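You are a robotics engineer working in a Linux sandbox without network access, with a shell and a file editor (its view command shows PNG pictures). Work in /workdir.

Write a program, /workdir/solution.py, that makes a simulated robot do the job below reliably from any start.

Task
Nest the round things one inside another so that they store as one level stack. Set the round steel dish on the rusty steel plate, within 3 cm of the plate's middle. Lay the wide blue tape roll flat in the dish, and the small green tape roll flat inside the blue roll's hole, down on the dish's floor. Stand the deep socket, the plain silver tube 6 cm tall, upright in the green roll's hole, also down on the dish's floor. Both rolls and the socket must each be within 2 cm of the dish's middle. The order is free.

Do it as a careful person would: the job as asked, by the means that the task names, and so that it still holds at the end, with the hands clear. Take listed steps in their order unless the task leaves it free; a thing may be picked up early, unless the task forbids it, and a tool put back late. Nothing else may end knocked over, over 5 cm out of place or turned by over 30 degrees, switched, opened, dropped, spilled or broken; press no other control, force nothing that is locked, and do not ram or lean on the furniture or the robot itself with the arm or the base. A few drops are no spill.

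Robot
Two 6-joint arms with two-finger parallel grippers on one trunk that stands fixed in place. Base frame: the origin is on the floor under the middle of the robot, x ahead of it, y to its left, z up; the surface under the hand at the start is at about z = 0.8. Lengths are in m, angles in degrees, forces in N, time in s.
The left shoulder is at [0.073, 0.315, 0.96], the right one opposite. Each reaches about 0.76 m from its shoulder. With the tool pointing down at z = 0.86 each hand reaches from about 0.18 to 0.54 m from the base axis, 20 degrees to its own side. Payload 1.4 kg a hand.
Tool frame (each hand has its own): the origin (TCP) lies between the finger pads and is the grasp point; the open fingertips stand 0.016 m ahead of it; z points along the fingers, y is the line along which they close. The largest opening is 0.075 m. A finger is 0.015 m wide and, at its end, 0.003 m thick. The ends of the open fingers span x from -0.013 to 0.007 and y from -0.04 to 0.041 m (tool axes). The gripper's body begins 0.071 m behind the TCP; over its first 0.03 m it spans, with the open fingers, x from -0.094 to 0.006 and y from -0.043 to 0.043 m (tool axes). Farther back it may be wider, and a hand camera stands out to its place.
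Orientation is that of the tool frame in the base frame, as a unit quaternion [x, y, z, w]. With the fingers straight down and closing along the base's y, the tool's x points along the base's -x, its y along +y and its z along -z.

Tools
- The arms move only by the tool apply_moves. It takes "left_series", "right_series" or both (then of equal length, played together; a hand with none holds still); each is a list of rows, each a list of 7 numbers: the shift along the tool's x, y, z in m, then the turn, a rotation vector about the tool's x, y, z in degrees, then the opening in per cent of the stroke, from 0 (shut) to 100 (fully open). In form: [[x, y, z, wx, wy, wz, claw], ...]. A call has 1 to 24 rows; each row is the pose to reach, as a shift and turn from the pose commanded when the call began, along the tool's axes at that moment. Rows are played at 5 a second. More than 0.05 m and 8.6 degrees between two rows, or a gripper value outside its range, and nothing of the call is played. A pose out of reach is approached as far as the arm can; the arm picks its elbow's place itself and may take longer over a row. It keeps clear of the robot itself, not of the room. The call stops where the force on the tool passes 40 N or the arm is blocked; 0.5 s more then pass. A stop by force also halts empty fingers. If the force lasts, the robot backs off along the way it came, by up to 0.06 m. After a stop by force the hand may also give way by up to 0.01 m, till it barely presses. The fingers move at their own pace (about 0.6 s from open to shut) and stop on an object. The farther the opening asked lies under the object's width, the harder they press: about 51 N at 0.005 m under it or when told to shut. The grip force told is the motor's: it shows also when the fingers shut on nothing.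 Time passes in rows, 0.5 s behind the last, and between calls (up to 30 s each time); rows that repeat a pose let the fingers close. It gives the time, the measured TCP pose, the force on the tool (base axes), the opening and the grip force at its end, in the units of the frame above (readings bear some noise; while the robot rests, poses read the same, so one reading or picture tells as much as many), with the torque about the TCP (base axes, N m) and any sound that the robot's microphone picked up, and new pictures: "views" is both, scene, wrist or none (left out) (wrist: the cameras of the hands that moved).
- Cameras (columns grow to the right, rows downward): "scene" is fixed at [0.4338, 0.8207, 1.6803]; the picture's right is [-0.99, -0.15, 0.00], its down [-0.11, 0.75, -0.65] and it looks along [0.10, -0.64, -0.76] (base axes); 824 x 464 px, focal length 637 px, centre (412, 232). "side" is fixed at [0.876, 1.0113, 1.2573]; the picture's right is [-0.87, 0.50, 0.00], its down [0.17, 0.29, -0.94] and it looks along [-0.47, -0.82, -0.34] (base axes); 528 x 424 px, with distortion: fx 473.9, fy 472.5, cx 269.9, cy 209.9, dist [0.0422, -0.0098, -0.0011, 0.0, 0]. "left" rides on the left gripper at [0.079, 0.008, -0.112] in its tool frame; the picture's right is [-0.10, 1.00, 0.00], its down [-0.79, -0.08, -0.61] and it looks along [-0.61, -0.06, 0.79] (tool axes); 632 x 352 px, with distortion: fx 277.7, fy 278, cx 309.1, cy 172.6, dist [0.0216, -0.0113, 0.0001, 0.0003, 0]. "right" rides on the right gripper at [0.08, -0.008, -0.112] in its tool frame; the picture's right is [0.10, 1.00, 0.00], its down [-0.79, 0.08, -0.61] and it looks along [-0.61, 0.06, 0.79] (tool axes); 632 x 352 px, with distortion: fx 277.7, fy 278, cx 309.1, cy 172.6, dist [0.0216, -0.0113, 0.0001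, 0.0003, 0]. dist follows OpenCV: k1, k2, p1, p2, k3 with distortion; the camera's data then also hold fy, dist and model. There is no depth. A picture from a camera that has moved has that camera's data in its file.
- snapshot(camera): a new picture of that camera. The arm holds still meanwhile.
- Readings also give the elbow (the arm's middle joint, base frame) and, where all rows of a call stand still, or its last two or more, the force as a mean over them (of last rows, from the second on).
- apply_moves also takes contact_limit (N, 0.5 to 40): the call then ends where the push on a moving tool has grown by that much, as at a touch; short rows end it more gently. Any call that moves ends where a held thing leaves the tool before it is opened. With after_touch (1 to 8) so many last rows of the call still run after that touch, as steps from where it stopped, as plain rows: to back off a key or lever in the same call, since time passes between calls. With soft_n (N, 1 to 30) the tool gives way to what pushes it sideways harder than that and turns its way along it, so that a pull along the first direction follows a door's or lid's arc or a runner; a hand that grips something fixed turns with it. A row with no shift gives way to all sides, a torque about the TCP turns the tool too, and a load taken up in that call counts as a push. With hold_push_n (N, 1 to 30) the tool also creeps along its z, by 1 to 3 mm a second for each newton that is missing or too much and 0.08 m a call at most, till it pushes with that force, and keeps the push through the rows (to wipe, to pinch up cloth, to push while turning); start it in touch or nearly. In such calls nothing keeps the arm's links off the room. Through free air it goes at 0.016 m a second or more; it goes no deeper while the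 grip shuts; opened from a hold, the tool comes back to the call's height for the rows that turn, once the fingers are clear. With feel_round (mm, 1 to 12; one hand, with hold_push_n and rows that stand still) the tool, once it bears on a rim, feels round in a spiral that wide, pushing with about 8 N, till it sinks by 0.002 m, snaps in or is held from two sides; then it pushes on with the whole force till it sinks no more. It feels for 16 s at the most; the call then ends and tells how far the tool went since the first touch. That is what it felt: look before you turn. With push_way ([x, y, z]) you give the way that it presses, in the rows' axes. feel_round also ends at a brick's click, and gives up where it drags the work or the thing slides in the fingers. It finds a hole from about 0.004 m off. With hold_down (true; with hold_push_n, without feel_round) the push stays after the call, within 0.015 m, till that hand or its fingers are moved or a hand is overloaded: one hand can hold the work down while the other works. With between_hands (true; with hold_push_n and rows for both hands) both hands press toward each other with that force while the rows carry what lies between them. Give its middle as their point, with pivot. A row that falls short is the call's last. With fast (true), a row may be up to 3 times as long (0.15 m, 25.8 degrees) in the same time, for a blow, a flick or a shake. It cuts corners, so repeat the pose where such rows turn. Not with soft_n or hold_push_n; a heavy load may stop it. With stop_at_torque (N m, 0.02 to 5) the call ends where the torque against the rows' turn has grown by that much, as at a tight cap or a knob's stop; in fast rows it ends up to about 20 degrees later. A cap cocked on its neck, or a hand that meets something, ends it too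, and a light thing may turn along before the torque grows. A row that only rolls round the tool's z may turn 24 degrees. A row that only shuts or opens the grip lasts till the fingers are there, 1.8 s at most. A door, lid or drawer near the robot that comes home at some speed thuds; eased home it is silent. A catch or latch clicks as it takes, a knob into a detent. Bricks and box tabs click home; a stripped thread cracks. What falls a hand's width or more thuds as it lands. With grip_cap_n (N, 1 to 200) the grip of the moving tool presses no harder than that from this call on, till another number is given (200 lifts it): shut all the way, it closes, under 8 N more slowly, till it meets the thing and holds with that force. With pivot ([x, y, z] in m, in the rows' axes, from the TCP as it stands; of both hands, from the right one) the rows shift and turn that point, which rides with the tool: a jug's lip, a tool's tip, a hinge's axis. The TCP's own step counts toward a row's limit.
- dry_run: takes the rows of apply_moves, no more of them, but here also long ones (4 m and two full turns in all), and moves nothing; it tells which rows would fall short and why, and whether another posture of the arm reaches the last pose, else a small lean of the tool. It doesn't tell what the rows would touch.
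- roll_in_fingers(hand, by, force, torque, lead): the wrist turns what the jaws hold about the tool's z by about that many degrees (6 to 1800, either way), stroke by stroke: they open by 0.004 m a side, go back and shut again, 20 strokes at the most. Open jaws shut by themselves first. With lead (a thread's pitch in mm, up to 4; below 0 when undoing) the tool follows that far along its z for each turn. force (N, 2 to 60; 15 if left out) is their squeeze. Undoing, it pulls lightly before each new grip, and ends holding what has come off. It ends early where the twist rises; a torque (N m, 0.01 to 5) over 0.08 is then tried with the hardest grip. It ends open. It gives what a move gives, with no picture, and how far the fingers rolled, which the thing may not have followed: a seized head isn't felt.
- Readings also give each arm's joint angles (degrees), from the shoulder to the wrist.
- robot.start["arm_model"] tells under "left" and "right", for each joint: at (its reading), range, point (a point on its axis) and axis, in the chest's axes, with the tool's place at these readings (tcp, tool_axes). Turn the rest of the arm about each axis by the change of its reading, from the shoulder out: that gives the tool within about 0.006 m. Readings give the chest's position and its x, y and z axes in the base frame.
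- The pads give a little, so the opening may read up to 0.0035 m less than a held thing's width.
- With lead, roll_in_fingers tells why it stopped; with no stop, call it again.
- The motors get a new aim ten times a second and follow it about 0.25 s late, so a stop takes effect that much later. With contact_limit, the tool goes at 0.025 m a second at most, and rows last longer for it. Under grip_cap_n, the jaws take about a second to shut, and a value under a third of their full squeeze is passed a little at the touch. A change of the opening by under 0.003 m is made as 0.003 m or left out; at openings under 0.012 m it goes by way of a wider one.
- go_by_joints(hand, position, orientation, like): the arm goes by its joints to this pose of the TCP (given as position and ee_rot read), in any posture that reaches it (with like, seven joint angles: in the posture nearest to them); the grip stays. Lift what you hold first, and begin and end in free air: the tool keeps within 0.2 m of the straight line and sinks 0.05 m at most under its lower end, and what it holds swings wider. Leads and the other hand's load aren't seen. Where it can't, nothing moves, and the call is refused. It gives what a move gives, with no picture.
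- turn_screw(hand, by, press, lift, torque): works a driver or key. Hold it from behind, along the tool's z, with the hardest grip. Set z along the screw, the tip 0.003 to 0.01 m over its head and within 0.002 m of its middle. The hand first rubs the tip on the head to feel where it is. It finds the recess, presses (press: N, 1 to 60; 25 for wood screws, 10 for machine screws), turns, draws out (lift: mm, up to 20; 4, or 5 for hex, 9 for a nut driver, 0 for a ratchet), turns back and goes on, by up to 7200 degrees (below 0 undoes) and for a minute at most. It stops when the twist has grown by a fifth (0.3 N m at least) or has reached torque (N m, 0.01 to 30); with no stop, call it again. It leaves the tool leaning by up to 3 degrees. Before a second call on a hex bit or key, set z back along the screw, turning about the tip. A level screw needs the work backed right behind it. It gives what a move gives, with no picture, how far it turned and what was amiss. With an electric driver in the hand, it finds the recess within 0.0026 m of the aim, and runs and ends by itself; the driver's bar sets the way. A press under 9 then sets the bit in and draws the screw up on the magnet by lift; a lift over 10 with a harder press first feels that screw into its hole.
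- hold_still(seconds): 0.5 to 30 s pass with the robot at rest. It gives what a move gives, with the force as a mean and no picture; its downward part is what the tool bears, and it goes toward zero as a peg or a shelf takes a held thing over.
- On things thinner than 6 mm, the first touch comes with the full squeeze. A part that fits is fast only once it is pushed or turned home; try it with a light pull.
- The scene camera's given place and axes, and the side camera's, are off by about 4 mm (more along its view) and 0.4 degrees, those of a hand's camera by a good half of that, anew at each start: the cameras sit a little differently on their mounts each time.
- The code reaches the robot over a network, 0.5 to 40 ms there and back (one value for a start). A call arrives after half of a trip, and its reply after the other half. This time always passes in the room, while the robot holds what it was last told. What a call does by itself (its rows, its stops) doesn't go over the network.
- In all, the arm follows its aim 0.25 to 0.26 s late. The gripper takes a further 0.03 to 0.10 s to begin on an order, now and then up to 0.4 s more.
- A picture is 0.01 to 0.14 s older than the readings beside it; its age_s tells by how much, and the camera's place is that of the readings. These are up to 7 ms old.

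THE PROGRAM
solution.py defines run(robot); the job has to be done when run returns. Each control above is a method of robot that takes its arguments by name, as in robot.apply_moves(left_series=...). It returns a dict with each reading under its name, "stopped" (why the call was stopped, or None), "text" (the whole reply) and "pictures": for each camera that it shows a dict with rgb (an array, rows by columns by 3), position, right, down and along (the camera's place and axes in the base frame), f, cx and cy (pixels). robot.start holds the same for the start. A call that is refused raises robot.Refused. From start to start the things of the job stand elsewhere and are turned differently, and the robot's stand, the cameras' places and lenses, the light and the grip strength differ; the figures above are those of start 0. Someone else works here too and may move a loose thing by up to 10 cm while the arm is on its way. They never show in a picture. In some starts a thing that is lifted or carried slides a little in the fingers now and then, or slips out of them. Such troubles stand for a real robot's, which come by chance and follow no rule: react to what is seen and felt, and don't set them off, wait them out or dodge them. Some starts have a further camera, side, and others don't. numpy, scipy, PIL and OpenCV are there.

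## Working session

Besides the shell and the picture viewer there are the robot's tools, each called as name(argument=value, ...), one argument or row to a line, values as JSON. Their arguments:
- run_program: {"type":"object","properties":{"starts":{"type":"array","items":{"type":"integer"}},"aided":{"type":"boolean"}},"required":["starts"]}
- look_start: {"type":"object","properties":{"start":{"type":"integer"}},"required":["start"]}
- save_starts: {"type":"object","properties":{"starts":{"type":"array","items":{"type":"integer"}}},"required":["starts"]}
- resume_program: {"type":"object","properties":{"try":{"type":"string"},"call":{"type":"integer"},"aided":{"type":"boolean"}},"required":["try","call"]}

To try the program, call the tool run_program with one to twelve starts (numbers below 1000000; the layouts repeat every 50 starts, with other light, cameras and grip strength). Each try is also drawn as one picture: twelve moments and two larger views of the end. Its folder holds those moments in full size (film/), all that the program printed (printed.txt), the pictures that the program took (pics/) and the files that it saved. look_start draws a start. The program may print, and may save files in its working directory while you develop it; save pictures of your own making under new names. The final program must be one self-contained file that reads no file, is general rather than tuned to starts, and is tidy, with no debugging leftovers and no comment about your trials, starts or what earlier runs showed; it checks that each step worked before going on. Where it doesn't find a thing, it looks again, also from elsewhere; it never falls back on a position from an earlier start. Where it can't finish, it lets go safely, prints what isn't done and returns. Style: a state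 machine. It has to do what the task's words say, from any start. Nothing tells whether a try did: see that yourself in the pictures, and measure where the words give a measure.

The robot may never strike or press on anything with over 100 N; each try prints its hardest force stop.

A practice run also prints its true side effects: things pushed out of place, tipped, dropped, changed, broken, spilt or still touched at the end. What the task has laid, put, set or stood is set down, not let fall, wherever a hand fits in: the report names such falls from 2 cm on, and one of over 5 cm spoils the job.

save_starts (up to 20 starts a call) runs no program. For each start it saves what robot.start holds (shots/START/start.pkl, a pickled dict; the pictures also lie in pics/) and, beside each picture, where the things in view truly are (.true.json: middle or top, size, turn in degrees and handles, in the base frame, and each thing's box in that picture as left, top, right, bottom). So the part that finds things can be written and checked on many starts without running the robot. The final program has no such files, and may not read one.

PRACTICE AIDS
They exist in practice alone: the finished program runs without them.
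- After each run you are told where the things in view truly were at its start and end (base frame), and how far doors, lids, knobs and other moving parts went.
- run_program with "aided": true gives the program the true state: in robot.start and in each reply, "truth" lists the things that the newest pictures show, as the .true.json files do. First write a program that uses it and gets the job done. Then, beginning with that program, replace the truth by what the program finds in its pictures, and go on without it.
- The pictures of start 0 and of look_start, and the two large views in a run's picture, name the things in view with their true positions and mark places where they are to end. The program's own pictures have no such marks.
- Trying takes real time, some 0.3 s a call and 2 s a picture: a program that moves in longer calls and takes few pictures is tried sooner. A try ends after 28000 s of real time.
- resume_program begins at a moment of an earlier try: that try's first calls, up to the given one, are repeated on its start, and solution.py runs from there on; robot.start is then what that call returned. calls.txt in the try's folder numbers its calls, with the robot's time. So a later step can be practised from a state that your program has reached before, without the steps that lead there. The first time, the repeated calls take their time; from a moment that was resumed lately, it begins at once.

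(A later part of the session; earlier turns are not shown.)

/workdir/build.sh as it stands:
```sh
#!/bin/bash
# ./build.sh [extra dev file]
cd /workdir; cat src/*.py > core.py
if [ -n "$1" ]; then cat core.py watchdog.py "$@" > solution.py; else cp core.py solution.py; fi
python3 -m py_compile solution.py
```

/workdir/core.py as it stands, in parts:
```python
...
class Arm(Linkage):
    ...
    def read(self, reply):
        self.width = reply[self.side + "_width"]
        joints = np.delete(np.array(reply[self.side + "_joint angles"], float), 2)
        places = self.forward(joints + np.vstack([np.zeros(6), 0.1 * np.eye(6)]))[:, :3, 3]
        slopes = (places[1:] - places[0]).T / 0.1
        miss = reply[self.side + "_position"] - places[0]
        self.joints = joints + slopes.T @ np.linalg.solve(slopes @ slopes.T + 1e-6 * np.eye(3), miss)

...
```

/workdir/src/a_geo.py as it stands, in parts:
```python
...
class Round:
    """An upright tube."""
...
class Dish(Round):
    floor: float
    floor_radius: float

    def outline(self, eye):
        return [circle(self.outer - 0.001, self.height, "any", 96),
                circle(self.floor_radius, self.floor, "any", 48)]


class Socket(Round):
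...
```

```bash
cd /workdir && cat devhooks.py fv.py watchdog.py; cat runs/007_start3/log.txt | cut -c1-220
```

```text
# ======== dev hooks
import time as _time, pickle as _pk, traceback as _tb
np.set_printoptions(precision=1,suppress=True,linewidth=200)
_T0=_time.time();_S={'t':0,'n':0,'pic':0,'truth':{}};_FITS=[]
_NAMES={'steel plate':PLATE,'steel parts dish':DISH,'masking tape':BLUE,'insulating tape':GREEN,'deep socket':SOCKET}
_LOG=open('log.txt','w')
def _p(*a): print(f"[{_S['n']} t{_S['t']:.0f} r{_time.time()-_T0:.0f}]",*a,flush=True,file=_LOG)
_print=print
def print(*a,**k):
    if 'file' not in k: _p('!!',*a)
    _print(*a,**k)
def _truth(d):
    for t in d.get('truth') or []:
        if t['name'] in _NAMES: _S['truth'][_NAMES[t['name']]]=t
class _Robot:
    def __init__(s,r): s.r=r;s.start=r.start;s.Refused=r.Refused;_truth(r.start)
    def __getattr__(s,k):
        def call(**kw):
            d=getattr(s.r,k)(**kw);_S['n']+=1;_S['t']=d.get('t',_S['t']);_truth(d)
            for p in (d.get('pictures') or {}).values(): p['id']=_S['n']
            if d.get('stopped'): _p('STOP',d['stopped'])
            return d
        return call
def _wrap(cls,name,after=None,before=None):
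    f=getattr(cls,name)
    def g(s,*a,**k):
        if before: before(s,*a,**k)
        r=f(s,*a,**k)
        if after: after(s,r,*a,**k)
        return r
    setattr(cls,name,g)
for _st in State:
    if _st is not State.END: _wrap(Job,_st.name.lower(),before=lambda s,n=_st.name:_p('==',n,s.thing.name if s.thing else ''))
def _tilt(T): return round(float(np.degrees(np.arccos(np.clip(-T[2,2],-1,1)))))
def _plan(s,r):
    t=s.transfer
    if t: _p('plan',t.arm.side,'cost %.1f'%t.cost,'tilt',_tilt(t.grasp.tool),'spot',None if t.spot is None else t.spot[:2,3]*1000,'q',t.arm.joints_for(s.poses[s.thing]@t.pick@t.grasp.tool))
_wrap(Job,'plan',_plan)
_wrap(Job,'calibrate',lambda s,r,arm,m:_p('cal',arm.side,'marks',len(r[0]),'views',len(r[1]),'err',arm.errors*np.r_[[1000]*3,[1]*10],'mount',difference(arm.mount,np.eye(4))[:3]*1000,'edge %.0f marks'%(s.edge*1000),np.percentile(r[0][:,0],[0,.5,2])*1000))
def _gl(s,r,tool,*a,**k):
    if VERBOSE: _p('  glide',s.side,tool[:3,3]*1000,'err',difference(s.tool,tool)*np.r_[[1000]*3,[1]*3],'sag',s.sag)
_wrap(Arm,'glide',_gl)
_wrap(Arm,'settle',lambda s,r,tool,*a:_p('  settled',tool[:3,3]*1000,'err',difference(s.tool,tool)*np.r_[[1000]*3,[1]*3]))
_wrap(Arm,'grip',lambda s,r,o:_p('  grip',o,'width',s.width))
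_wrap(Arm,'travel',lambda s,r,g,*a:_p('  travel',s.side,s.tool[:3,3]*1000,'tilt',_tilt(s.tool),'dq',s.joints-g))
_fit=fit
_fitw=fit_widely
def fit(*a):
    r=_fit(*a)
    return r if _S.get('wide') else _note(r,'fit',*a)
def fit_widely(*a):
    _S['wide']=1;r=_fitw(*a);_S['wide']=0
    return _note(r,'wide',*a)
def _note(r,kind,shape,guess,views,solids,spread,*a):
    if isinstance(shape,Fingers): return r
    c=carry(r.pose,[0,0,shape.height/2]);t=_S['truth'].get(shape);pid=[v.picture.get('id',0) for v in views]
    _p('    '+kind,shape.name,pid,'at',r.pose[:3,3]*1000,'slope %.1f share %.2f shown %.2f'%(slope(r.pose),r.share,r.shown),'moved',(r.pose[:3,3]-guess[:3,3])*1000,*(('TRUE err',(c-t['centre'])*1000,t['tilt']) if t else ()))
    _FITS.append(dict(kind=kind,args=a,name=shape.name,guess=guess,spread=spread,pose=r.pose,share=r.share,shown=r.shown,truth=t,solids=[(s.name,p) for s,p in solids],
        views=[dict(id=v.picture.get('id',0),pose=v.pose,free=np.packbits(v.free>0),cam={k:x for k,x in v.picture.items() if k!='rgb'}) for v in views]))
    for v in views: _PICS.setdefault((v.picture.get('id',0),v.picture['rgb'].shape),v.picture['rgb'])
    return r
_wrap(Job,'survey',lambda s,r:_p('furniture',{k.name:v[:2,3]*1000 for k,v in s.furniture.items()}))
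_PLAY=[];_CAL=[]
_wrap(Arm,'play',lambda s,r,aims:_PLAY[-1].update(q1=s.joints),lambda s,aims:_PLAY.append(dict(side=s.side,q0=s.joints,a0=s.aim,aims=np.array(aims),sag=s.sag,load=s.load and s.load[0].name,n=_S['n'])))
_wrap(Arm,'view',lambda s,r,picture=None,joints=None:(_CAL.append((s.side,r.picture['id'],s.joints if joints is None else joints,s.width,{k:x for k,x in r.picture.items() if k!='rgb'},dict(_S['truth']))),_PICS.setdefault((r.picture['id'],r.picture['rgb'].shape),r.picture['rgb'])))
_PICS={};VERBOSE=False
_run=run
def run(robot):
    try: _run(_Robot(robot))
    except Exception: print(_tb.format_exc())
    _pk.dump((_PLAY,[(*c[:5],{k.name:v for k,v in c[5].items()}) for c in _CAL]),open('play.pkl','wb'))
    _LOG.close();_pk.dump((_FITS,{k:cv2.imencode('.png',v)[1] for k,v in _PICS.items()}),open('fits.pkl','wb'))
"""fv.py run id,id,... : draw logged fits on their pictures"""
from dev import *
import core as C,sys
SH={s.name:s for s in vars(C).values() if isinstance(s,(C.Round,C.Block))}
def loadfits(run):
    F,P=pickle.load(open(run+'/fits.pkl','rb'));return F,{k[0]:cv2.imdecode(v,1) for k,v in P.items()}
def mkview(v,P):
    V=C.View(dict(v['cam'],rgb=P[v['id']]));V.pose=v['pose'];V.free=np.unpackbits(v['free'])[:V.free.size].reshape(V.free.shape).astype(np.float32);return V
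def draw(im,V,sh,pose,col,sc,sol=()):
    for e in sh.outline(C.carry(C.inverse(pose),V.eye)):
        if not len(e.points): continue
        p=C.carry(pose,e.points);k=V.sees(p,sol)&V.sees(p,[(sh,pose)],-.001)
        for u in V.project(p[k]): cv2.circle(im,tuple((((u+.5)*sc-.5)*16).astype(int)),14,col,-1,cv2.LINE_AA,4)
def base(V,sc): return cv2.resize(np.ascontiguousarray((255*(V.picture['rgb'][...,::-1]/255.)**.8).astype(np.uint8)),None,fx=sc,fy=sc,interpolation=cv2.INTER_CUBIC)
if __name__=='__main__':
    run=glob.glob(f'runs/{sys.argv[1]}*')[0] if not os.path.isdir('runs/'+sys.argv[1]) else 'runs/'+sys.argv[1]
    F,P=loadfits(run);ids=[int(x) for x in sys.argv[2].split(',')];sc=float(sys.argv[3]) if len(sys.argv)>3 else 1.25;ims=[]
    for i in ids:
        im=None
        for f in F:
            for v in f['views']:
                if v['id']!=i: continue
                V=mkview(v,P);im=base(V,sc) if im is None else im
                draw(im,V,SH[f['name']],f['pose'],(0,255,0) if f['share']>.7 else (0,0,255),sc,[(SH[n],p) for n,p in f['solids']])
        ims.append(im if im is not None else np.zeros((9,9,3),np.uint8))
    mont(ims,'v/a.png',2,1,ids)
import os as _os, threading as _th
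_t=_th.Timer(900,lambda:(print('WATCHDOG',flush=True),_os._exit(3)));_t.daemon=True;_t.start()
[0 t0 r0] == SURVEY 
[7 t10 r7]     fit blue roll [5] at [ 427.3 -152.1  799.9] slope 0.1 share 0.99 shown 1.00 moved [-2.7 -4.1 -0.1] TRUE err [ 4.3 -0.1  0.4] 0
[7 t10 r8]     fit green roll [5] at [670.2 225.  799.9] slope 0.1 share 0.95 shown 1.00 moved [-0.8 -2.  -0.1] TRUE err [ 1.2 -1.   0.4] 0
[7 t10 r8]     fit steel dish [5] at [427.  346.8 800.3] slope 0.5 share 0.91 shown 0.92 moved [ 2.  -0.2  0.3] TRUE err [ 2.1 -1.1  0.3] 0
[7 t10 r8]     fit steel dish [5] at [450.1 360.1 799.9] slope 0.2 share 0.52 shown 0.92 moved [ 1.1 -4.9 -0.1] TRUE err [25.  12.1 -0.1] 0
[7 t10 r12]     fit rusty plate [5] at [451.8  68.2 799.2] slope 1.0 share 1.00 shown 1.00 moved [-0.9 -2.5 -0.8] TRUE err [ 2.7 -1.8 -0.8] 0
[7 t10 r12]     fit rusty plate [5] at [ 753.8 -495.8  800.1] slope 0.1 share 0.64 shown 0.60 moved [  1.1 -14.6   0.1] TRUE err [ 304.9 -565.8    0.1] 0
[7 t10 r13]     fit socket [5] at [ 895.7 -357.2  800. ] slope 0.0 share 0.80 shown 0.55 moved [-0.8  3.3 -0. ] TRUE err [ 177.7 -472.2 -164. ] 0
[7 t10 r13]     fit socket [5] at [357.5 234.7 800. ] slope 0.0 share 0.46 shown 1.00 moved [2.  1.2 0. ] TRUE err [-360.5  119.7 -164. ] 0
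[7 t10 r14]     fit socket [5] at [718.5 117.8 964. ] slope 0.0 share 0.83 shown 0.55 moved [-0.   0.3 -0. ] TRUE err [ 0.5  2.8 -0. ] 0
[7 t10 r14]     fit socket [5] at [840.  -70.9 964. ] slope 0.0 share 0.78 shown 0.56 moved [-2.5 -0.4 -0. ] TRUE err [ 122.  -185.8   -0. ] 0
[9 t26 r18]   travel right [ 445.6 -170.6  911.6] tilt 0 dq [ 0.1 -0.2  0.2  0.1  0.4 -0.3]
[11 t29 r20]   travel right [ 421.  -173.5  879.8] tilt 30 dq [ 0.   0.1 -0.3  0.5 -0.3 -0.2]
[13 t34 r21]   travel right [ 425.5 -170.3  872. ] tilt 35 dq [ 0.1 -0.3  0.3 -0.1  0.2  0.3]
[15 t38 r23]   travel right [ 420.4 -101.7  878.8] tilt 30 dq [-0.3  0.2 -0.3  0.2 -0.4 -0.1]
[17 t41 r25]   travel right [ 449.6 -109.4  911.5] tilt 0 dq [ 0.2 -0.2  0.1 -0.1  0.1  0. ]
[19 t45 r26]   travel right [431.9 -16.4 895.7] tilt 15 dq [ 0.1 -0.   0.6 -0.4 -0.2  0.1]
[20 t45 r29] cal right marks 202 views 6 err [-1.4 -2.3 -2.1 -0.4 -0.  -2.6 -0.   0.1 -0.3  1.7 -0.6 -0.   1.1] mount [ 4.  -0.1 -3.1] edge 332 marks [391.3 391.4 403.9]
[22 t57 r36]   travel right [ 249.6 -411.4  983.4] tilt 18 dq [ 0.2 -0.2 -0.2  0.2  0.6  0.6]
[23 t60 r37]   travel left [430.8 334.3 901.6] tilt 10 dq [-0.   0.2  0.  -0.3 -0.5 -0.6]
[25 t64 r39]   travel left [457.9 284.  910.5] tilt 1 dq [ 0.1  0.2 -0.2  0.3  0.4  0. ]
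[27 t68 r41]   travel left [403.7 204.2 870.9] tilt 35 dq [-0.2  0.1 -0.1  0.3 -0.6 -0. ]
[29 t72 r43]   travel left [423.5 167.7 877.8] tilt 30 dq [ 0.1  0.3 -0.   0.1  0.2  0.4]
[31 t76 r44]   travel left [452.6 184.7 912. ] tilt 0 dq [ 0.   0.1 -0.5  0.3 -0.1 -0.3]
[33 t79 r46]   travel left [449.5 170.1 911. ] tilt 0 dq [-0.  -0.3  0.5 -0.3 -0.2  0.1]
[35 t81 r47]   travel left [430.2  91.2 897.2] tilt 15 dq [-0.1  0.1  0.1 -0.3  0.3 -0.2]
[36 t81 r49] cal left marks 545 views 7 err [ 3.3 -0.5  2.1 -0.1 -0.2 -3.5 -0.1 -0.3  0.3 -0.7  1.   0.   0.1] mount [-1.5 -2.4 -2.7] edge 332 marks [344.6 351.8 357.8]
[36 t81 r49] furniture {'cardboard box': array([822., -15.]), 'red pail': array([ 672., -392.])}
[36 t81 r49] == CHOOSE 
[36 t81 r49] == PLAN steel dish
[37 t85 r50]   travel left [396.  100.2 933.1] tilt 10 dq [-0.  -0.1 -0.3  0.1 -0.3  0.1]
[38 t85 r51]     fit rusty plate [38] at [451.7  69.5 798.7] slope 0.4 share 1.00 shown 0.92 moved [-0.1  1.3 -0.6] TRUE err [ 2.7 -0.5 -1.3] 0
[39 t88 r52]   travel left [366.2 340.9 955.7] tilt 10 dq [-0.  -0.1  0.6 -0.6  0.4 -0.4]
[40 t88 r52]     fit steel dish [40] at [424.  350.7 800.7] slope 0.4 share 0.95 shown 0.92 moved [-3.   3.9  0.4] TRUE err [-0.8  2.7  0.7] 0
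[40 t88 r53] plan left cost 2.4 tilt 19 spot None q [-25.8  14.8 122.9  27.9  78.7  22.9]
[40 t88 r53] == GRASP steel dish
[41 t92 r54]   travel left [366.4 392.4 883. ] tilt 18 dq [ 0.1  0.4 -0.1  0.3 -0.2  0.1]
[42 t92 r54]     fit steel dish [42] at [423.1 349.6 800.4] slope 0.1 share 0.84 shown 0.71 moved [-1.  -1.1 -0.3] TRUE err [-1.9  1.6  0.4] 0
[43 t93 r55]   settled [365.7 392.9 861. ] err [-0.7 -0.8 -0.6 -0.2  0.1  0. ]
[44 t95 r55]   settled [365.7 392.9 838.5] err [ 0.8 -0.3 -0.2 -0.2  0.1  0. ]
[45 t96 r56]   grip 0.0 width 0.0047
[47 t100 r57]   settled [365.7 392.9 883.5] err [-2.8  1.3 -2.2  0.3  0.9  0.1]
[48 t100 r58]     wide steel dish [48] at [417.7 351.9 838.1] slope 2.4 share 0.86 shown 0.66 moved [-2.1  0.8 -3.9] TRUE err [ 1.2  0.2 -0.9] 3
[48 t100 r58] == PLACE steel dish
[49 t104 r60]   travel left [433.9 143.9 893.4] tilt 18 dq [-0.2  0.3  0.1  0.7  1.2 -0.3]
[50 t106 r61]   settled [435.8 138.6 897.4] err [ 1.4  1.5 -1.4  0.8 -0.2 -0. ]
[51 t106 r61]     wide steel dish [51] at [451.2  72.6 853.5] slope 1.9 share 0.93 shown 0.67 moved [-1.9  0.9 -1.2] TRUE err [ 1.4 -1.1  1.5] 3
[51 t106 r61]     fit rusty plate [51] at [452.3  67.6 798.7] slope 0.4 share 0.12 shown 0.38 moved [ 0.6 -2.   0. ] TRUE err [ 3.2 -2.5 -1.3] 0
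[53 t110 r64]   travel left [398.5  98.2 932.2] tilt 11 dq [-0.1  0.2 -0.6 -0.5 -0.9  0.3]
[54 t110 r64]     fit rusty plate [54] at [451.   69.1 798.7] slope 0.4 share 0.70 shown 0.71 moved [-0.6 -0.4 -0. ] TRUE err [ 2.  -0.9 -1.3] 0
[54 t110 r65]     fit rusty plate [54] at [450.2  69.2 800. ] slope 0.0 share 0.69 shown 0.72 moved [ 1.4 -3.   0. ] TRUE err [ 1.1 -0.8  0. ] 0
[54 t110 r65]     fit rusty plate [54] at [487.5  49.1 800. ] slope 0.0 share 0.70 shown 0.59 moved [ 0.8 -7.   0. ] TRUE err [ 38.5 -20.9   0. ] 0
[54 t110 r66]     wide rusty plate [54] at [460.4  77.9 821.5] slope 22.9 share 0.76 shown 0.71 moved [ 8.7  8.4 22.9] TRUE err [13.5  8.9 21.1] 0
[55 t115 r68]   travel left [385.1  69.5 930.9] tilt 10 dq [-0.  -0.1  0.2  0.1 -0.5 -0. ]
[56 t115 r69]     fit rusty plate [56] at [451.4  69.8 798.3] slope 0.2 share 0.71 shown 0.64 moved [-0.2  0.3 -0.4] TRUE err [ 2.4 -0.2 -1.7] 0
[56 t115 r70]     fit rusty plate [56] at [450.9  69.7 799.4] slope 0.3 share 0.71 shown 0.64 moved [ 2.2 -0.5 -0.6] TRUE err [ 1.9 -0.3 -0.6] 0
[56 t115 r70]     fit rusty plate [56] at [487.   49.1 800. ] slope 0.0 share 0.59 shown 0.56 moved [ 6.2 -1.1  0. ] TRUE err [ 38.  -20.9   0. ] 0
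[56 t115 r70]     wide rusty plate [56] at [451.5  69.8 798.6] slope 0.5 share 0.71 shown 0.64 moved [-0.2  0.3 -0.1] TRUE err [ 2.4 -0.1 -1.4] 0
[58 t115 r76]     fit rusty plate [57] at [451.4  67.7 799.5] slope 0.6 share 0.98 shown 0.87 moved [-3.4 -3.1 -0.5] TRUE err [ 2.3 -2.3 -0.5] 0
[58 t115 r76]     fit rusty plate [57] at [484.   77.6 799.8] slope 0.4 share 0.50 shown 0.99 moved [-0.7 -1.2 -0.2] TRUE err [35.   7.5 -0.2] 0
[59 t124 r79]   travel left [396.3  99.3 930.3] tilt 11 dq [ 0.  -0.2  0.6 -1.  -0.3 -0.2]
[60 t124 r80]     fit rusty plate [60] at [451.7  70.6 799.5] slope 0.6 share 0.68 shown 0.71 moved [0.4 2.9 0. ] TRUE err [ 2.7  0.5 -0.5] 0
[60 t124 r81]     fit rusty plate [60] at [451.9  70.7 800. ] slope 0.0 share 0.68 shown 0.71 moved [ 1.1 -3.7  0. ] TRUE err [2.9 0.7 0. ] 0
[60 t124 r81]     fit rusty plate [60] at [489.4  50.8 800. ] slope 0.0 share 0.75 shown 0.54 moved [ 0.6 -5.6  0. ] TRUE err [ 40.4 -19.2   0. ] 0
[60 t124 r81] !! place: the rusty plate was not where it had been
[60 t124 r81] == RECOVER steel dish
[60 t124 r81] == PLACE steel dish
[61 t129 r84]   travel left [463.6 121.2 893.5] tilt 19 dq [ 0.   0.1  0.4  0.8  0.8 -0.1]
[62 t130 r84]   settled [468.1 117.9 897.1] err [ 0.7  0.6 -0.4  0.5  0.2  0. ]
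[63 t130 r85]     wide steel dish [63] at [490.   51.6 856.4] slope 0.4 share 0.82 shown 0.67 moved [ 0.  -0.2  0.4] TRUE err [3.1 1.4 1.4] 1
[63 t130 r85]     fit rusty plate [63] at [489.   49.2 800. ] slope 0.0 share 0.41 shown 0.62 moved [-0.3 -1.6 -0. ] TRUE err [ 40.  -20.8   0. ] 0
[65 t135 r88]   travel left [435.3  79.6 933.3] tilt 11 dq [ 0.  -0.1 -0.1 -0.8 -0.7  0.2]
[66 t135 r88]     fit rusty plate [66] at [488.   48.8 800. ] slope 0.1 share 0.56 shown 0.71 moved [-1.4 -2.  -0. ] TRUE err [ 39.  -21.2  -0. ] 0
[66 t135 r89]     fit rusty plate [66] at [450.6  68.9 800. ] slope 0.1 share 0.70 shown 0.56 moved [ 0.5 -0.7  0. ] TRUE err [ 1.6 -1.1  0. ] 0
[66 t135 r89]     fit rusty plate [66] at [441.6  98.8 800. ] slope 0.0 share 0.53 shown 0.36 moved [-2.6 -0.8 -0. ] TRUE err [-7.4 28.8 -0. ] 0
[66 t135 r90]     wide rusty plate [66] at [493.9  50.  799.3] slope 9.4 share 0.71 shown 0.73 moved [ 4.5 -0.8 -0.7] TRUE err [ 45.8 -19.5  -0.8] 0
[67 t140 r92]   travel left [423.4  50.2 932.3] tilt 10 dq [ 0.  -0.3  0.6 -0.4 -0.3 -0. ]
[68 t140 r93]     fit rusty plate [68] at [488.   49.2 799.9] slope 0.3 share 0.60 shown 0.77 moved [-1.4 -1.6 -0.1] TRUE err [ 39.  -20.8  -0.1] 0
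[68 t140 r94]     fit rusty plate [68] at [450.2  69.2 800. ] slope 0.1 share 1.00 shown 0.39 moved [-2.  -0.4 -0. ] TRUE err [ 1.1 -0.8 -0. ] 0
[68 t140 r94]     fit rusty plate [68] at [ 458.1 -109.4  800. ] slope 0.0 share 0.19 shown 0.28 moved [-0. -3.  0.] TRUE err [   9.1 -179.4    0. ] 0
[68 t140 r94] !! place: the rusty plate was not where it had been
[68 t140 r94] == RECOVER steel dish
[68 t140 r94] == PLACE steel dish
[69 t144 r96]   travel left [433.9 139.5 895. ] tilt 20 dq [ 0.2  0.1 -0.   0.3  1.  -0.1]
[69 t144 r96]   settled [434.8 137.9 897. ] err [-0.9  1.6 -2.   1.1  0.1 -0.1]
[70 t144 r97]     wide steel dish [70] at [449.   71.4 853.5] slope 1.1 share 0.88 shown 0.67 moved [-0.2 -0.1 -0.2] TRUE err [3.  1.  1.5] 2
[70 t144 r97]     fit rusty plate [70] at [450.2  69.  800. ] slope 0.1 share 0.14 shown 0.38 moved [ 0.  -0.1  0. ] TRUE err [ 1.2 -0.9 -0. ] 0
[72 t149 r99]   travel left [396.5  99.1 933.1] tilt 11 dq [-0.1 -0.1 -0.1 -0.7 -0.7  0. ]
[73 t149 r99]     fit rusty plate [73] at [450.1  69.1 800. ] slope 0.1 share 0.70 shown 0.71 moved [-0.  -0.1 -0. ] TRUE err [ 1.1 -0.9 -0. ] 0
[73 t149 r101]     fit rusty plate [73] at [450.1  69.1 800. ] slope 0.0 share 0.70 shown 0.71 moved [ 1.3 -4.9  0. ] TRUE err [ 1.1 -0.9  0. ] 0
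[73 t149 r101]     fit rusty plate [73] at [487.4  49.  800. ] slope 0.0 share 0.71 shown 0.58 moved [ 0.7 -6.9  0. ] TRUE err [ 38.4 -21.    0. ] 0
[73 t149 r101]     wide rusty plate [73] at [458.3  77.6 822.7] slope 22.4 share 0.77 shown 0.72 moved [ 8.2  8.5 22.7] TRUE err [11.4  8.6 22.2] 0
[74 t154 r103]   travel left [384.   68.8 932.2] tilt 9 dq [-0.   0.3 -0.4  0.4 -0.5  0.1]
[75 t154 r104]     fit rusty plate [75] at [450.8  69.6 799.4] slope 0.4 share 0.72 shown 0.63 moved [ 0.6  0.5 -0.6] TRUE err [ 1.8 -0.3 -0.6] 0
[75 t154 r105]     fit rusty plate [75] at [450.8  69.6 799.4] slope 0.3 share 0.72 shown 0.63 moved [ 2.  -0.3 -0.6] TRUE err [ 1.8 -0.3 -0.6] 0
[75 t154 r105]     fit rusty plate [75] at [486.4  48.9 800.2] slope 0.1 share 0.61 shown 0.57 moved [-2.3 -1.   0.2] TRUE err [ 37.4 -21.1   0.2] 0
[75 t154 r106]     wide rusty plate [75] at [450.5  69.6 800.1] slope 0.8 share 0.72 shown 0.63 moved [0.4 0.4 0.1] TRUE err [ 1.6 -0.4  0.1] 0
[77 t154 r112]     fit rusty plate [76] at [451.4  67.8 799.5] slope 0.6 share 0.98 shown 0.88 moved [-3.3 -3.  -0.5] TRUE err [ 2.4 -2.3 -0.5] 0
[77 t154 r112]     fit rusty plate [76] at [478.3  76.5 799.8] slope 0.4 share 0.55 shown 0.98 moved [-6.5 -2.3 -0.2] TRUE err [29.3  6.4 -0.2] 0
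[78 t163 r115]   travel left [397.4  99.6 931.1] tilt 11 dq [-0.2 -0.2  0.4 -1.  -0.5 -0.3]
[79 t163 r116]     fit rusty plate [79] at [451.6  70.9 799.5] slope 0.6 share 0.69 shown 0.72 moved [0.2 3.1 0. ] TRUE err [ 2.6  0.9 -0.5] 0
[79 t163 r117]     fit rusty plate [79] at [451.7  71.  800. ] slope 0.1 share 0.69 shown 0.72 moved [ 1.  -3.4  0. ] TRUE err [2.7 1.1 0. ] 0
[79 t163 r117]     fit rusty plate [79] at [489.2  51.2 800. ] slope 0.0 share 0.74 shown 0.55 moved [ 0.5 -5.3  0. ] TRUE err [ 40.2 -18.8   0. ] 0
[79 t163 r118]     wide rusty plate [79] at [459.1  79.  821.3] slope 21.0 share 0.76 shown 0.71 moved [ 7.7 11.2 21.9] TRUE err [12.   9.9 20.9] 0
[80 t168 r120]   travel left [385.4  68.9 933.2] tilt 10 dq [ 0.   0.1 -0.4  0.7  0.  -0. ]
[81 t168 r121]     fit rusty plate [81] at [451.2  69.9 798.6] slope 0.2 share 0.71 shown 0.64 moved [-0.2  2.1 -0.9] TRUE err [ 2.2 -0.1 -1.4] 0
[81 t168 r122]     fit rusty plate [81] at [450.8  69.8 799.4] slope 0.3 share 0.71 shown 0.64 moved [ 0.1 -0.7 -0.6] TRUE err [ 1.9 -0.2 -0.6] 0
[81 t168 r122]     fit rusty plate [81] at [486.5  49.1 800.1] slope 0.1 share 0.58 shown 0.58 moved [ 5.8 -1.3  0.1] TRUE err [ 37.5 -20.9   0.1] 0
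[81 t168 r123]     wide rusty plate [81] at [452.8  70.3 799.9] slope 2.1 share 0.72 shown 0.63 moved [1.4 2.5 0.5] TRUE err [ 4.   0.4 -0.1] 0
[81 t168 r127]     fit rusty plate [77] at [445.8  61.5 799.7] slope 0.1 share 0.93 shown 1.00 moved [-0.9 -1.3 -0.3] TRUE err [-3.2 -8.5 -0.3] 0
[81 t168 r127]     fit rusty plate [77] at [ 248.3 -580.3  800.2] slope 0.2 share 0.58 shown 1.00 moved [-12.5 -33.    0.2] TRUE err [-200.7 -650.3    0.2] 0
[82 t178 r131]   travel left [390.7  94.  930.9] tilt 11 dq [ 0.1 -0.3  0.7 -1.  -0.3  0. ]
[83 t178 r132]     fit rusty plate [83] at [451.8  71.1 799.5] slope 0.1 share 0.72 shown 0.71 moved [ 6.   9.6 -0.2] TRUE err [ 2.8  1.1 -0.5] 0
[83 t178 r133]     fit rusty plate [83] at [451.7  71.2 799.8] slope 0.0 share 0.72 shown 0.71 moved [ 0.9 -3.1 -0.2] TRUE err [ 2.7  1.2 -0.2] 0
[83 t178 r133]     fit rusty plate [83] at [488.9  51.3 800. ] slope 0.0 share 0.76 shown 0.55 moved [ 0.2 -3.   0. ] TRUE err [ 39.9 -18.7   0. ] 0
[83 t178 r133] !! place: the rusty plate was not where it had been
[83 t178 r133] == RECOVER steel dish
[83 t178 r133] == PLACE steel dish
[84 t183 r135]   travel left [461.4 122.5 891.4] tilt 19 dq [ 0.2  0.2  0.5  1.1  1.2 -0. ]
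[85 t184 r136]   settled [467.7 118.5 897.1] err [-0.1  1.2 -0.9  0.3  0.1  0.1]
[86 t184 r136]     wide steel dish [86] at [488.7  53.  856.1] slope 0.7 share 0.85 shown 0.67 moved [-0.2  0.3  0.4] TRUE err [2.9 1.9 2.1] 2
[86 t184 r136]     fit rusty plate [86] at [489.2  48.6 800. ] slope 0.0 share 0.40 shown 0.61 moved [ 0.3 -2.6 -0. ] TRUE err [ 40.2 -21.4   0. ] 0
[88 t189 r139]   travel left [436.6  80.2 936.1] tilt 11 dq [-0.1  0.2 -1.3 -0.  -0.6  0.2]
[89 t189 r140]     fit rusty plate [89] at [488.  49. 800.] slope 0.1 share 0.56 shown 0.69 moved [-1.  -2.3 -0. ] TRUE err [ 39. -21.   0.] 0
[89 t189 r141]     fit rusty plate [89] at [450.7  69.1 800. ] slope 0.1 share 0.72 shown 0.54 moved [-1.  -0.9 -0. ] TRUE err [ 1.7 -0.9 -0. ] 0
[89 t189 r141]     fit rusty plate [89] at [441.4  99.3 800. ] slope 0.0 share 0.54 shown 0.35 moved [-2.3 -0.7 -0. ] TRUE err [-7.6 29.3 -0. ] 0
[89 t189 r141]     wide rusty plate [89] at [496.9  50.9 799. ] slope 13.6 share 0.74 shown 0.71 moved [ 7.9 -0.3 -1. ] TRUE err [ 49.1 -18.5  -1.2] 0
[90 t194 r143]   travel left [424.2  50.2 933.5] tilt 10 dq [ 0.  -0.3  0.1 -0.3 -0.3 -0. ]
[91 t194 r144]     fit rusty plate [91] at [487.4  49.2 799.9] slope 0.2 share 0.62 shown 0.76 moved [-1.5 -2.1 -0.1] TRUE err [ 38.4 -20.8  -0.1] 0
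[91 t194 r145]     fit rusty plate [91] at [449.9  69.3 800. ] slope 0.1 share 1.00 shown 0.39 moved [-1.8 -0.8 -0. ] TRUE err [ 0.9 -0.7 -0. ] 0
[91 t194 r145]     fit rusty plate [91] at [ 461.8 -110.2  800. ] slope 0.0 share 0.29 shown 0.25 moved [ 0.1 -2.2 -0. ] TRUE err [  12.8 -180.2   -0. ] 0
[91 t194 r145] !! place: the rusty plate was not where it had been
[91 t194 r145] == RECOVER steel dish
[91 t194 r145] == PLACE steel dish
[92 t198 r147]   travel left [432.1 140.9 894. ] tilt 20 dq [ 0.   0.1  0.2  0.5  0.9 -0.3]
[93 t199 r148]   settled [434.5 137.9 896.5] err [ 1.6  0.2  0.5  0.  -0.2  0.2]
[94 t199 r148]     wide steel dish [94] at [452.  70. 858.] slope 0.2 share 0.92 shown 0.67 moved [-0.   0.5  0.5] TRUE err [2.9 2.  2. ] 1
[94 t199 r148]     fit rusty plate [94] at [450.   68.8 800. ] slope 0.1 share 0.23 shown 0.38 moved [ 0.2 -0.5  0. ] TRUE err [ 1.  -1.2 -0. ] 0
[96 t203 r151]   travel left [396.5  98.5 934. ] tilt 11 dq [-0.   0.  -0.4 -0.6 -0.8  0. ]
[97 t203 r151]     fit rusty plate [97] at [450.1  69.1 800. ] slope 0.1 share 0.71 shown 0.71 moved [ 0.2 -0.2  0. ] TRUE err [ 1.1 -0.9 -0. ] 0
[97 t203 r153]     fit rusty plate [97] at [450.   69.1 800. ] slope 0.0 share 0.71 shown 0.71 moved [ 1.3 -4.9  0. ] TRUE err [ 1.  -0.9  0. ] 0
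[97 t203 r153]     fit rusty plate [97] at [487.4  49.1 800. ] slope 0.0 share 0.69 shown 0.60 moved [ 0.7 -7.   0. ] TRUE err [ 38.4 -20.9   0. ] 0
[97 t203 r153]     wide rusty plate [97] at [459.   78.  823.3] slope 23.2 share 0.77 shown 0.71 moved [ 9.1  8.7 23.3] TRUE err [12.1  9.  22.8] 0
[98 t208 r156]   travel left [383.5  68.9 932.4] tilt 10 dq [ 0.   0.  -0.1  0.2 -0.5  0.2]
[99 t208 r156]     fit rusty plate [99] at [451.2  69.5 799.4] slope 0.4 share 0.72 shown 0.63 moved [ 1.3  0.3 -0.6] TRUE err [ 2.2 -0.4 -0.6] 0
[99 t208 r158]     fit rusty plate [99] at [451.2  69.5 799.4] slope 0.3 share 0.72 shown 0.63 moved [ 2.4 -0.5 -0.6] TRUE err [ 2.2 -0.4 -0.6] 0
[99 t208 r158]     fit rusty plate [99] at [487.2  49.  800. ] slope 0.0 share 0.59 shown 0.56 moved [ 4.5 -1.1  0. ] TRUE err [ 38.2 -21.    0. ] 0
[99 t208 r158]     wide rusty plate [99] at [442.5  66.  821.9] slope 10.8 share 0.72 shown 0.64 moved [-7.4 -3.3 21.9] TRUE err [-5.9 -3.1 21.8] 0
[101 t208 r164]     fit rusty plate [100] at [451.4  67.8 799.5] slope 0.6 share 0.98 shown 0.88 moved [-3.3 -3.  -0.5] TRUE err [ 2.4 -2.3 -0.5] 0
[101 t208 r165]     fit rusty plate [100] at [485.1  78.  799.8] slope 0.4 share 0.50 shown 1.00 moved [ 0.3 -0.8 -0.2] TRUE err [36.1  7.9 -0.2] 0
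[102 t218 r168]   travel left [396.   99.3 931.5] tilt 11 dq [ 0.  -0.4  0.6 -0.9 -0.4 -0.1]
[103 t218 r169]     fit rusty plate [103] at [451.6  70.8 799.5] slope 0.6 share 0.70 shown 0.71 moved [0.2 3.  0. ] TRUE err [ 2.5  0.8 -0.5] 0
[103 t218 r170]     fit rusty plate [103] at [451.7  70.9 800. ] slope 0.0 share 0.70 shown 0.71 moved [ 0.9 -3.5  0. ] TRUE err [2.7 0.9 0. ] 0
[103 t218 r170]     fit rusty plate [103] at [489.2  51.1 800. ] slope 0.0 share 0.78 shown 0.54 moved [ 0.5 -5.4 -0. ] TRUE err [ 40.2 -18.9  -0. ] 0
[103 t218 r170] !! place: the rusty plate was not where it had been
[103 t218 r170] == RECOVER steel dish
[103 t218 r170] == PLACE steel dish
[104 t223 r172]   travel left [464.4 121.  892.5] tilt 20 dq [ 0.   0.3 -0.2  1.2  0.8 -0.1]
[106 t225 r174]   settled [467.9 117.6 895.9] err [-1.4  1.5 -1.4 -0.   0.3  0.2]
[107 t225 r174]     wide steel dish [107] at [487.1  52.5 855.4] slope 0.6 share 0.85 shown 0.67 moved [-0.7 -0.1 -0.1] TRUE err [3.3 1.5 2.4] 1
[107 t225 r174]     fit rusty plate [107] at [489.8  49.4 800. ] slope 0.0 share 0.41 shown 0.63 moved [ 0.6 -1.7  0. ] TRUE err [ 40.8 -20.6  -0. ] 0
[109 t230 r176]   travel left [437.2  79.  935.3] tilt 11 dq [ 0.   0.2 -1.1 -0.4 -0.6  0. ]
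[110 t230 r177]     fit rusty plate [110] at [488.3  49.  800. ] slope 0.1 share 0.56 shown 0.67 moved [-0.9 -2.1 -0. ] TRUE err [ 39.3 -21.   -0. ] 0
[110 t230 r178]     fit rusty plate [110] at [450.9  69.1 800. ] slope 0.1 share 0.72 shown 0.54 moved [-1.1 -0.7 -0. ] TRUE err [ 1.9 -0.9 -0. ] 0
[110 t230 r178]     fit rusty plate [110] at [441.8  99.1 800. ] slope 0.0 share 0.55 shown 0.34 moved [-2.2 -0.7 -0. ] TRUE err [-7.2 29.1 -0. ] 0
[110 t230 r179]     wide rusty plate [110] at [496.1  50.8 800.2] slope 13.4 share 0.70 shown 0.71 moved [ 6.8 -0.2  0.3] TRUE err [ 48.3 -18.6   0. ] 0
[111 t235 r181]   travel left [424.5  51.  932.9] tilt 10 dq [-0.1 -0.4  0.5 -0.5 -0.3 -0.1]
[112 t235 r182]     fit rusty plate [112] at [488.1  49.1 799.7] slope 0.1 share 0.61 shown 0.78 moved [-1.1 -1.9 -0.3] TRUE err [ 39.1 -20.9  -0.3] 0
[112 t235 r183]     fit rusty plate [112] at [450.3  69.1 800. ] slope 0.1 share 1.00 shown 0.39 moved [-1.7 -0.7 -0. ] TRUE err [ 1.3 -0.9 -0. ] 0
[112 t235 r183]     fit rusty plate [112] at [440.6 100.8 800. ] slope 0.0 share 0.43 shown 0.42 moved [-3.4 -1.1 -0. ] TRUE err [-8.4 30.8 -0. ] 0
[112 t235 r183] !! place: the rusty plate was not where it had been
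[112 t235 r183] == RECOVER steel dish
[112 t235 r183] == PLACE steel dish
[113 t239 r185]   travel left [433.1 140.4 892.8] tilt 20 dq [ 0.   0.2  0.1  0.5  1.  -0.1]
[114 t240 r186]   settled [435.  137.3 895.8] err [-1.6  1.2 -1.8  0.4  0.2 -0.1]
[115 t240 r186]     wide steel dish [115] at [448.3  71.  854.7] slope 0.6 share 0.92 shown 0.67 moved [-0.1  0.4  0.1] TRUE err [2.4 2.8 1.7] 1
[115 t240 r186]     fit rusty plate [115] at [450.2  69.4 800. ] slope 0.1 share 0.17 shown 0.38 moved [-0.1  0.3 -0. ] TRUE err [ 1.2 -0.6 -0. ] 0
[117 t244 r189]   travel left [395.6  98.  932.1] tilt 11 dq [ 0.1 -0.2  0.3 -1.  -0.7  0.2]
[118 t244 r189]     fit rusty plate [118] at [450.3  69.1 800. ] slope 0.1 share 0.70 shown 0.71 moved [0. 0. 0.] TRUE err [ 1.3 -0.9 -0. ] 0
[118 t244 r191]     fit rusty plate [118] at [450.2  69.1 800. ] slope 0.0 share 0.70 shown 0.71 moved [ 1.5 -4.7  0. ] TRUE err [ 1.2 -0.9  0. ] 0
[118 t244 r191]     fit rusty plate [118] at [487.7  49.1 800. ] slope 0.0 share 0.74 shown 0.55 moved [-1.1 -6.8 -0. ] TRUE err [ 38.7 -20.9  -0. ] 0
[118 t244 r191]     wide rusty plate [118] at [458.4  77.5 822.3] slope 21.9 share 0.78 shown 0.71 moved [ 8.1  8.4 22.3] TRUE err [11.4  8.5 21.8] 0
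[119 t249 r194]   travel left [384.8  68.9 933.7] tilt 10 dq [-0.   0.1 -0.5  0.4 -0.5 -0.3]
[120 t249 r195]     fit rusty plate [120] at [451.1  69.4 799.5] slope 0.3 share 0.71 shown 0.65 moved [ 0.8  0.3 -0.5] TRUE err [ 2.1 -0.6 -0.5] 0
[120 t249 r196]     fit rusty plate [120] at [451.   69.4 799.5] slope 0.3 share 0.71 shown 0.65 moved [ 0.3 -0.5 -0.5] TRUE err [ 2.1 -0.6 -0.5] 0
[120 t249 r196]     fit rusty plate [120] at [487.1  48.8 800.1] slope 0.0 share 0.62 shown 0.56 moved [ 4.4 -1.   0.1] TRUE err [ 38.1 -21.2   0.1] 0
[120 t249 r196]     wide rusty plate [120] at [450.8  69.4 800.1] slope 0.9 share 0.72 shown 0.64 moved [0.5 0.3 0.1] TRUE err [ 1.9 -0.6  0.1] 0
[122 t249 r202]     fit rusty plate [121] at [451.4  67.8 799.5] slope 0.6 share 0.98 shown 0.88 moved [-3.3 -3.  -0.5] TRUE err [ 2.4 -2.3 -0.5] 0
[122 t249 r202]     fit rusty plate [121] at [481.7  77.2 799.8] slope 0.4 share 0.46 shown 1.00 moved [-3.  -1.5 -0.2] TRUE err [32.8  7.2 -0.2] 0
[123 t259 r206]   travel left [396.5  99.4 930. ] tilt 10 dq [-0.1 -0.   0.4 -0.9 -0.4  0.1]
[124 t259 r207]     fit rusty plate [124] at [451.8  70.9 799.5] slope 0.6 share 0.69 shown 0.70 moved [0.3 3.2 0. ] TRUE err [ 2.7  0.9 -0.5] 0
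[124 t259 r208]     fit rusty plate [124] at [451.9  71.1 800. ] slope 0.0 share 0.69 shown 0.70 moved [ 1.1 -3.4  0. ] TRUE err [2.9 1.1 0. ] 0
[124 t259 r208]     fit rusty plate [124] at [489.4  51.2 800. ] slope 0.0 share 0.75 shown 0.54 moved [ 0.6 -7.2 -0. ] TRUE err [ 40.4 -18.8  -0. ] 0
[124 t259 r208] !! place: the rusty plate was not where it had been
[124 t259 r208] == RECOVER steel dish
```

```bash
cd /workdir && python3 fv.py 007_start3 38,51,54,63 1.25
```

```text
(no output)
```

View /workdir/v/a.png

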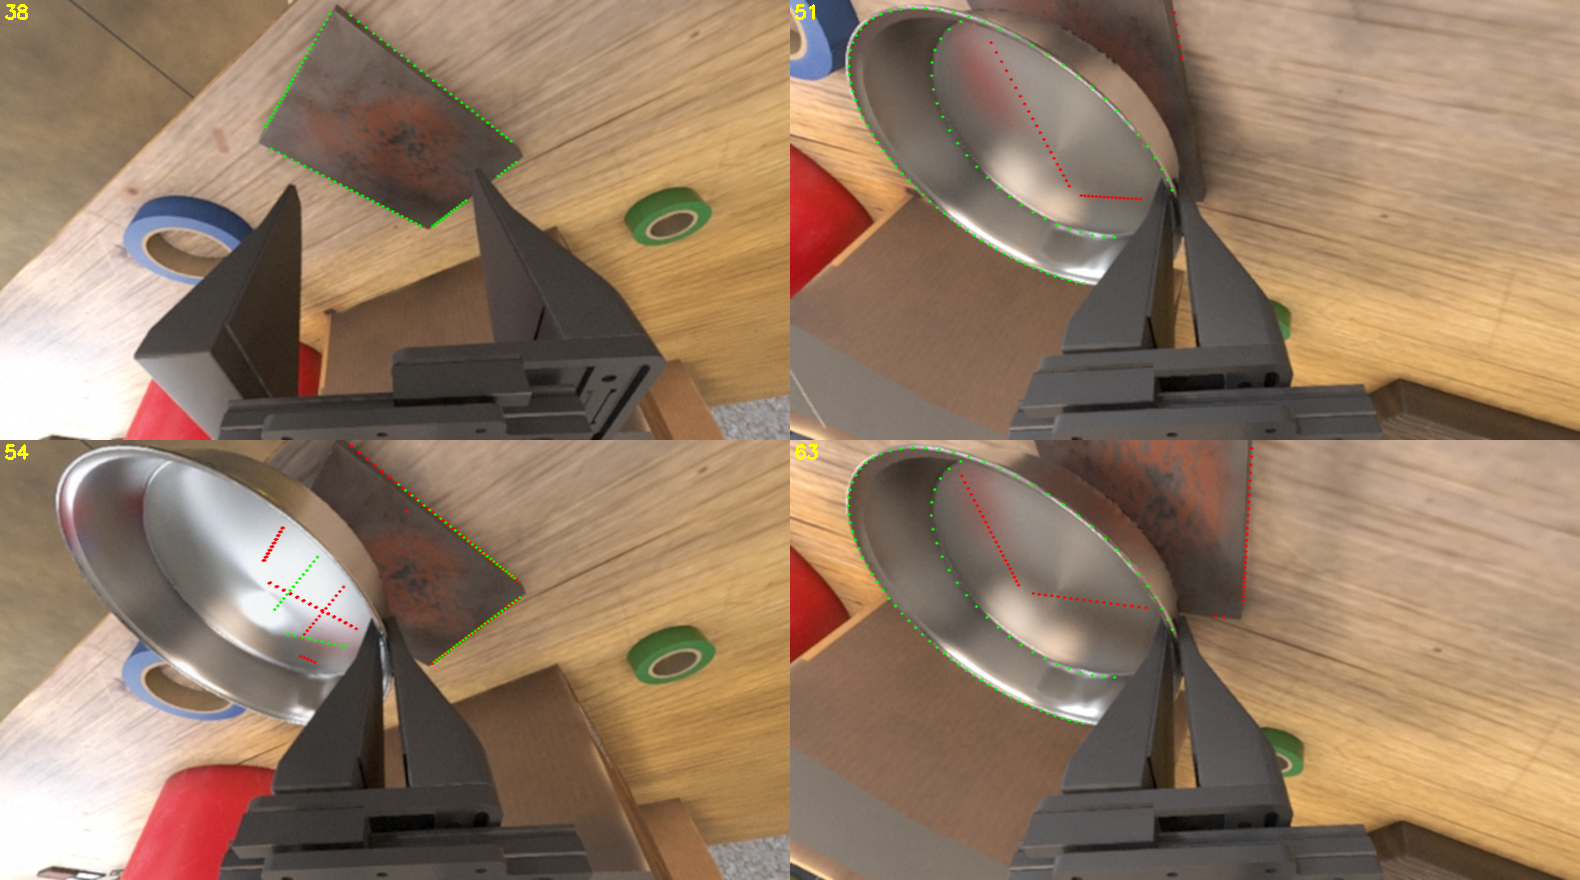

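```bash
cd /workdir && python3 - <<'E'
import re
p='src/a_geo.py';s=open(p).read()
s=s.replace('''    floor_radius: float

    def outline''','''    floor_radius: float

    def hides(self, points, eye, grow):
        base = Round("", (self.outer + self.floor_radius) / 2, -1.0, self.floor - 0.004)
        return super().hides(points, eye, grow) | base.hides(points, eye, grow)

    def outline''')
open(p,'w').write(s)
E
cat > lg.sh <<'E'
#!/bin/bash
# lg.sh RUN_startS [from] [to]: brief log (no search fits with poor share)
f=$(ls -d /workdir/runs/$1*|head -1)/log.txt
awk -v a=${2:-0} -v b=${3:-99999} '{n=substr($1,2)+0; if(n>=a&&n<=b)print}' $f | sed -e 's/ r[0-9]*\]/]/' -e 's/  */ /g' -e 's/\[ /[/g' -e 's/steel //;s/rusty //;s/ roll//' | cut -c1-190
E
chmod +x lg.sh; ./build.sh devhooks.py
```

```text
(no output)
```

run_program(
  starts=[1,3],
  aided=true,
)

```text
start 1: the program ran to its end; ended at 492 s after 263 calls; force stops 0; side effects: insulating tape is still touched; parts dish is still touched; picture: runs/008_start1/film.png
truly, at the start (base frame, m): steel parts dish middle [0.423, 0.243, 0.821], turned -42.0 degrees; steel plate middle [0.439, -0.015, 0.806], turned -94.0 degrees; masking tape middle [0.469, -0.205, 0.812], turned -26.0 degrees; insulating tape middle [0.621, 0.205, 0.809], turned -112.0 degrees; deep socket middle [0.718, 0.065, 0.994], turned -90.0 degrees; drift punch middle [0.675, -0.178, 0.976], turned -70.0 degrees; red pail middle [0.674, -0.45, 0.98], turned -90.0 degrees; ball bearing race middle [0.66, -0.118, 0.97], turned -90.0 degrees; rusty 11 mm combination wrench middle [0.718, -0.195, 0.968], turned -2.0 degrees; 9 mm combination wrench middle [0.713, -0.165, 0.968], turned -10.0 degrees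; spark plug box middle [0.757, -0.179, 0.986], turned -60.0 degrees; rusty 11 mm combination wrench middle [0.653, 0.002, 0.968], turned -88.0 degrees; steel case lid middle [0.717, -0.068, 0.961], turned to -0.0 degrees (shut 0.0, open 100.0); 3/8 in combination wrench middle [0.67, 0.001, 0.975], turned -76.0 degrees; 10 mm combination wrench middle [0.685, 0.011, 0.968], turned -94.0 degrees
truly, at the end (base frame, m): steel parts dish middle [0.446, -0.029, 0.833], turned -84.0 degrees; steel plate middle [0.439, -0.015, 0.806], turned -94.0 degrees; masking tape middle [0.443, -0.03, 0.838], turned -12.0 degrees; insulating tape middle [0.448, -0.031, 0.836], turned -154.0 degrees; deep socket middle [0.718, 0.065, 0.994], turned -90.0 degrees; rusty 11 mm combination wrench middle [0.653, 0.002, 0.968], turned -88.0 degrees; 3/8 in combination wrench middle [0.67, 0.001, 0.975], turned -76.0 degrees; 10 mm combination wrench middle [0.685, 0.011, 0.968], turned -94.0 degrees; ball bearing race middle [0.66, -0.118, 0.97], turned -90.0 degrees; steel case lid middle [0.717, -0.068, 0.961], turned to -0.0 degrees (shut 0.0, open 100.0); rivet tin middle [0.72, 0.0, 0.982], turned -82.0 degrees; drift punch middle [0.675, -0.178, 0.976], turned -70.0 degrees; 9 mm combination wrench middle [0.713, -0.165, 0.968], turned -10.0 degrees; rusty 11 mm combination wrench middle [0.718, -0.195, 0.968], turned -2.0 degrees; orange lot tag middle [0.763, -0.071, 1.015], its own corners [[0.772, -0.033, 1.067], [0.725, -0.089, 0.966], [0.754, -0.11, 0.964], [0.803, -0.051, 1.063]], 72% lying open; spark plug box middle [0.757, -0.179, 0.986], turned -60.0 degrees
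truly, parts that move: steel case lid turns from 0 (shut) to 100 (open) degrees: -0 at the start, -0 to -0 on the way, -0 at the end
grasp: the fingers do not get round the blue roll
grasp: the fingers do not get round the blue roll
grasp: the fingers do not get round the blue roll
grasp: the fingers do not get round the blue roll
grasp: the fingers do not get round the blue roll
grasp: the fingers do not get round the blue roll
grasp: the fingers do not get round the blue roll

start 3: the program ran to its end; ended at 375 s after 234 calls; force stops 0; side effects: insulating tape is still touched; picture: runs/008_start3/film.png
truly, at the start (base frame, m): steel parts dish middle [0.425, 0.348, 0.821], turned -172.0 degrees; steel plate middle [0.449, 0.07, 0.806], turned -164.0 degrees; masking tape middle [0.423, -0.152, 0.812], turned 152.0 degrees; insulating tape middle [0.669, 0.226, 0.809], turned -59.0 degrees; deep socket middle [0.718, 0.115, 0.994], turned -90.0 degrees; red pail middle [0.674, -0.4, 0.98], turned -90.0 degrees; bit brace middle [0.708, -0.365, 0.963], turned 32.0 degrees; drift punch middle [0.675, -0.128, 0.976], turned -70.0 degrees; ball bearing race middle [0.66, -0.068, 0.97], turned -90.0 degrees; rusty 11 mm combination wrench middle [0.718, -0.145, 0.968], turned -2.0 degrees; screw jack middle [0.715, -0.478, 0.921], turned -90.0 degrees; rusty 11 mm combination wrench middle [0.653, 0.052, 0.968], turned -88.0 degrees; 9 mm combination wrench middle [0.713, -0.115, 0.968], turned -10.0 degrees; 3/8 in combination wrench middle [0.67, 0.051, 0.975], turned -76.0 degrees; 10 mm combination wrench middle [0.685, 0.061, 0.968], turned -94.0 degrees; perforated steel strip middle [0.752, -0.441, 1.027], turned -92.0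 degrees
truly, at the end (base frame, m): steel parts dish middle [0.452, 0.07, 0.833], turned 144.0 degrees; steel plate middle [0.449, 0.07, 0.806], turned -164.0 degrees; masking tape middle [0.457, 0.073, 0.838], turned 160.0 degrees; insulating tape middle [0.462, 0.067, 0.836], turned -94.0 degrees; deep socket middle [0.718, 0.115, 0.994], turned -90.0 degrees; rusty 11 mm combination wrench middle [0.653, 0.052, 0.968], turned -88.0 degrees; 3/8 in combination wrench middle [0.67, 0.051, 0.975], turned -76.0 degrees; 10 mm combination wrench middle [0.685, 0.061, 0.968], turned -94.0 degrees; steel tool case middle [0.717, -0.018, 0.881], turned -90.0 degrees; rivet tin middle [0.72, 0.05, 0.982], turned -82.0 degrees; ball bearing race middle [0.66, -0.068, 0.97], turned -90.0 degrees; steel case lid middle [0.717, -0.018, 0.961], turned to -0.0 degrees (shut 0.0, open 100.0); drift punch middle [0.675, -0.128, 0.976], turned -70.0 degrees; 9 mm combination wrench middle [0.713, -0.115, 0.968], turned -10.0 degrees; orange lot tag middle [0.763, -0.021, 1.015], its own corners [[0.772, 0.017, 1.067], [0.725, -0.039, 0.966], [0.754, -0.06, 0.964], [0.803, -0.001, 1.063]], 72% lying open; rusty 11 mm combination wrench middle [0.718, -0.145, 0.968], turned -2.0 degrees
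truly, parts that move: steel case lid turns from 0 (shut) to 100 (open) degrees: -0 at the start, -0 to -0 on the way, -0 at the end; pail handle turns from 0 (shut) to 237 (open) degrees: -0 at the start, -0 to -0 on the way, -0 at the end
place: the blue roll does not go down
place: the blue roll does not go down
grasp: the fingers do not get round the blue roll
grasp: the fingers do not get round the blue roll
grasp: the fingers do not get round the blue roll
grasp: the fingers do not get round the blue roll
grasp: the fingers do not get round the blue roll
```

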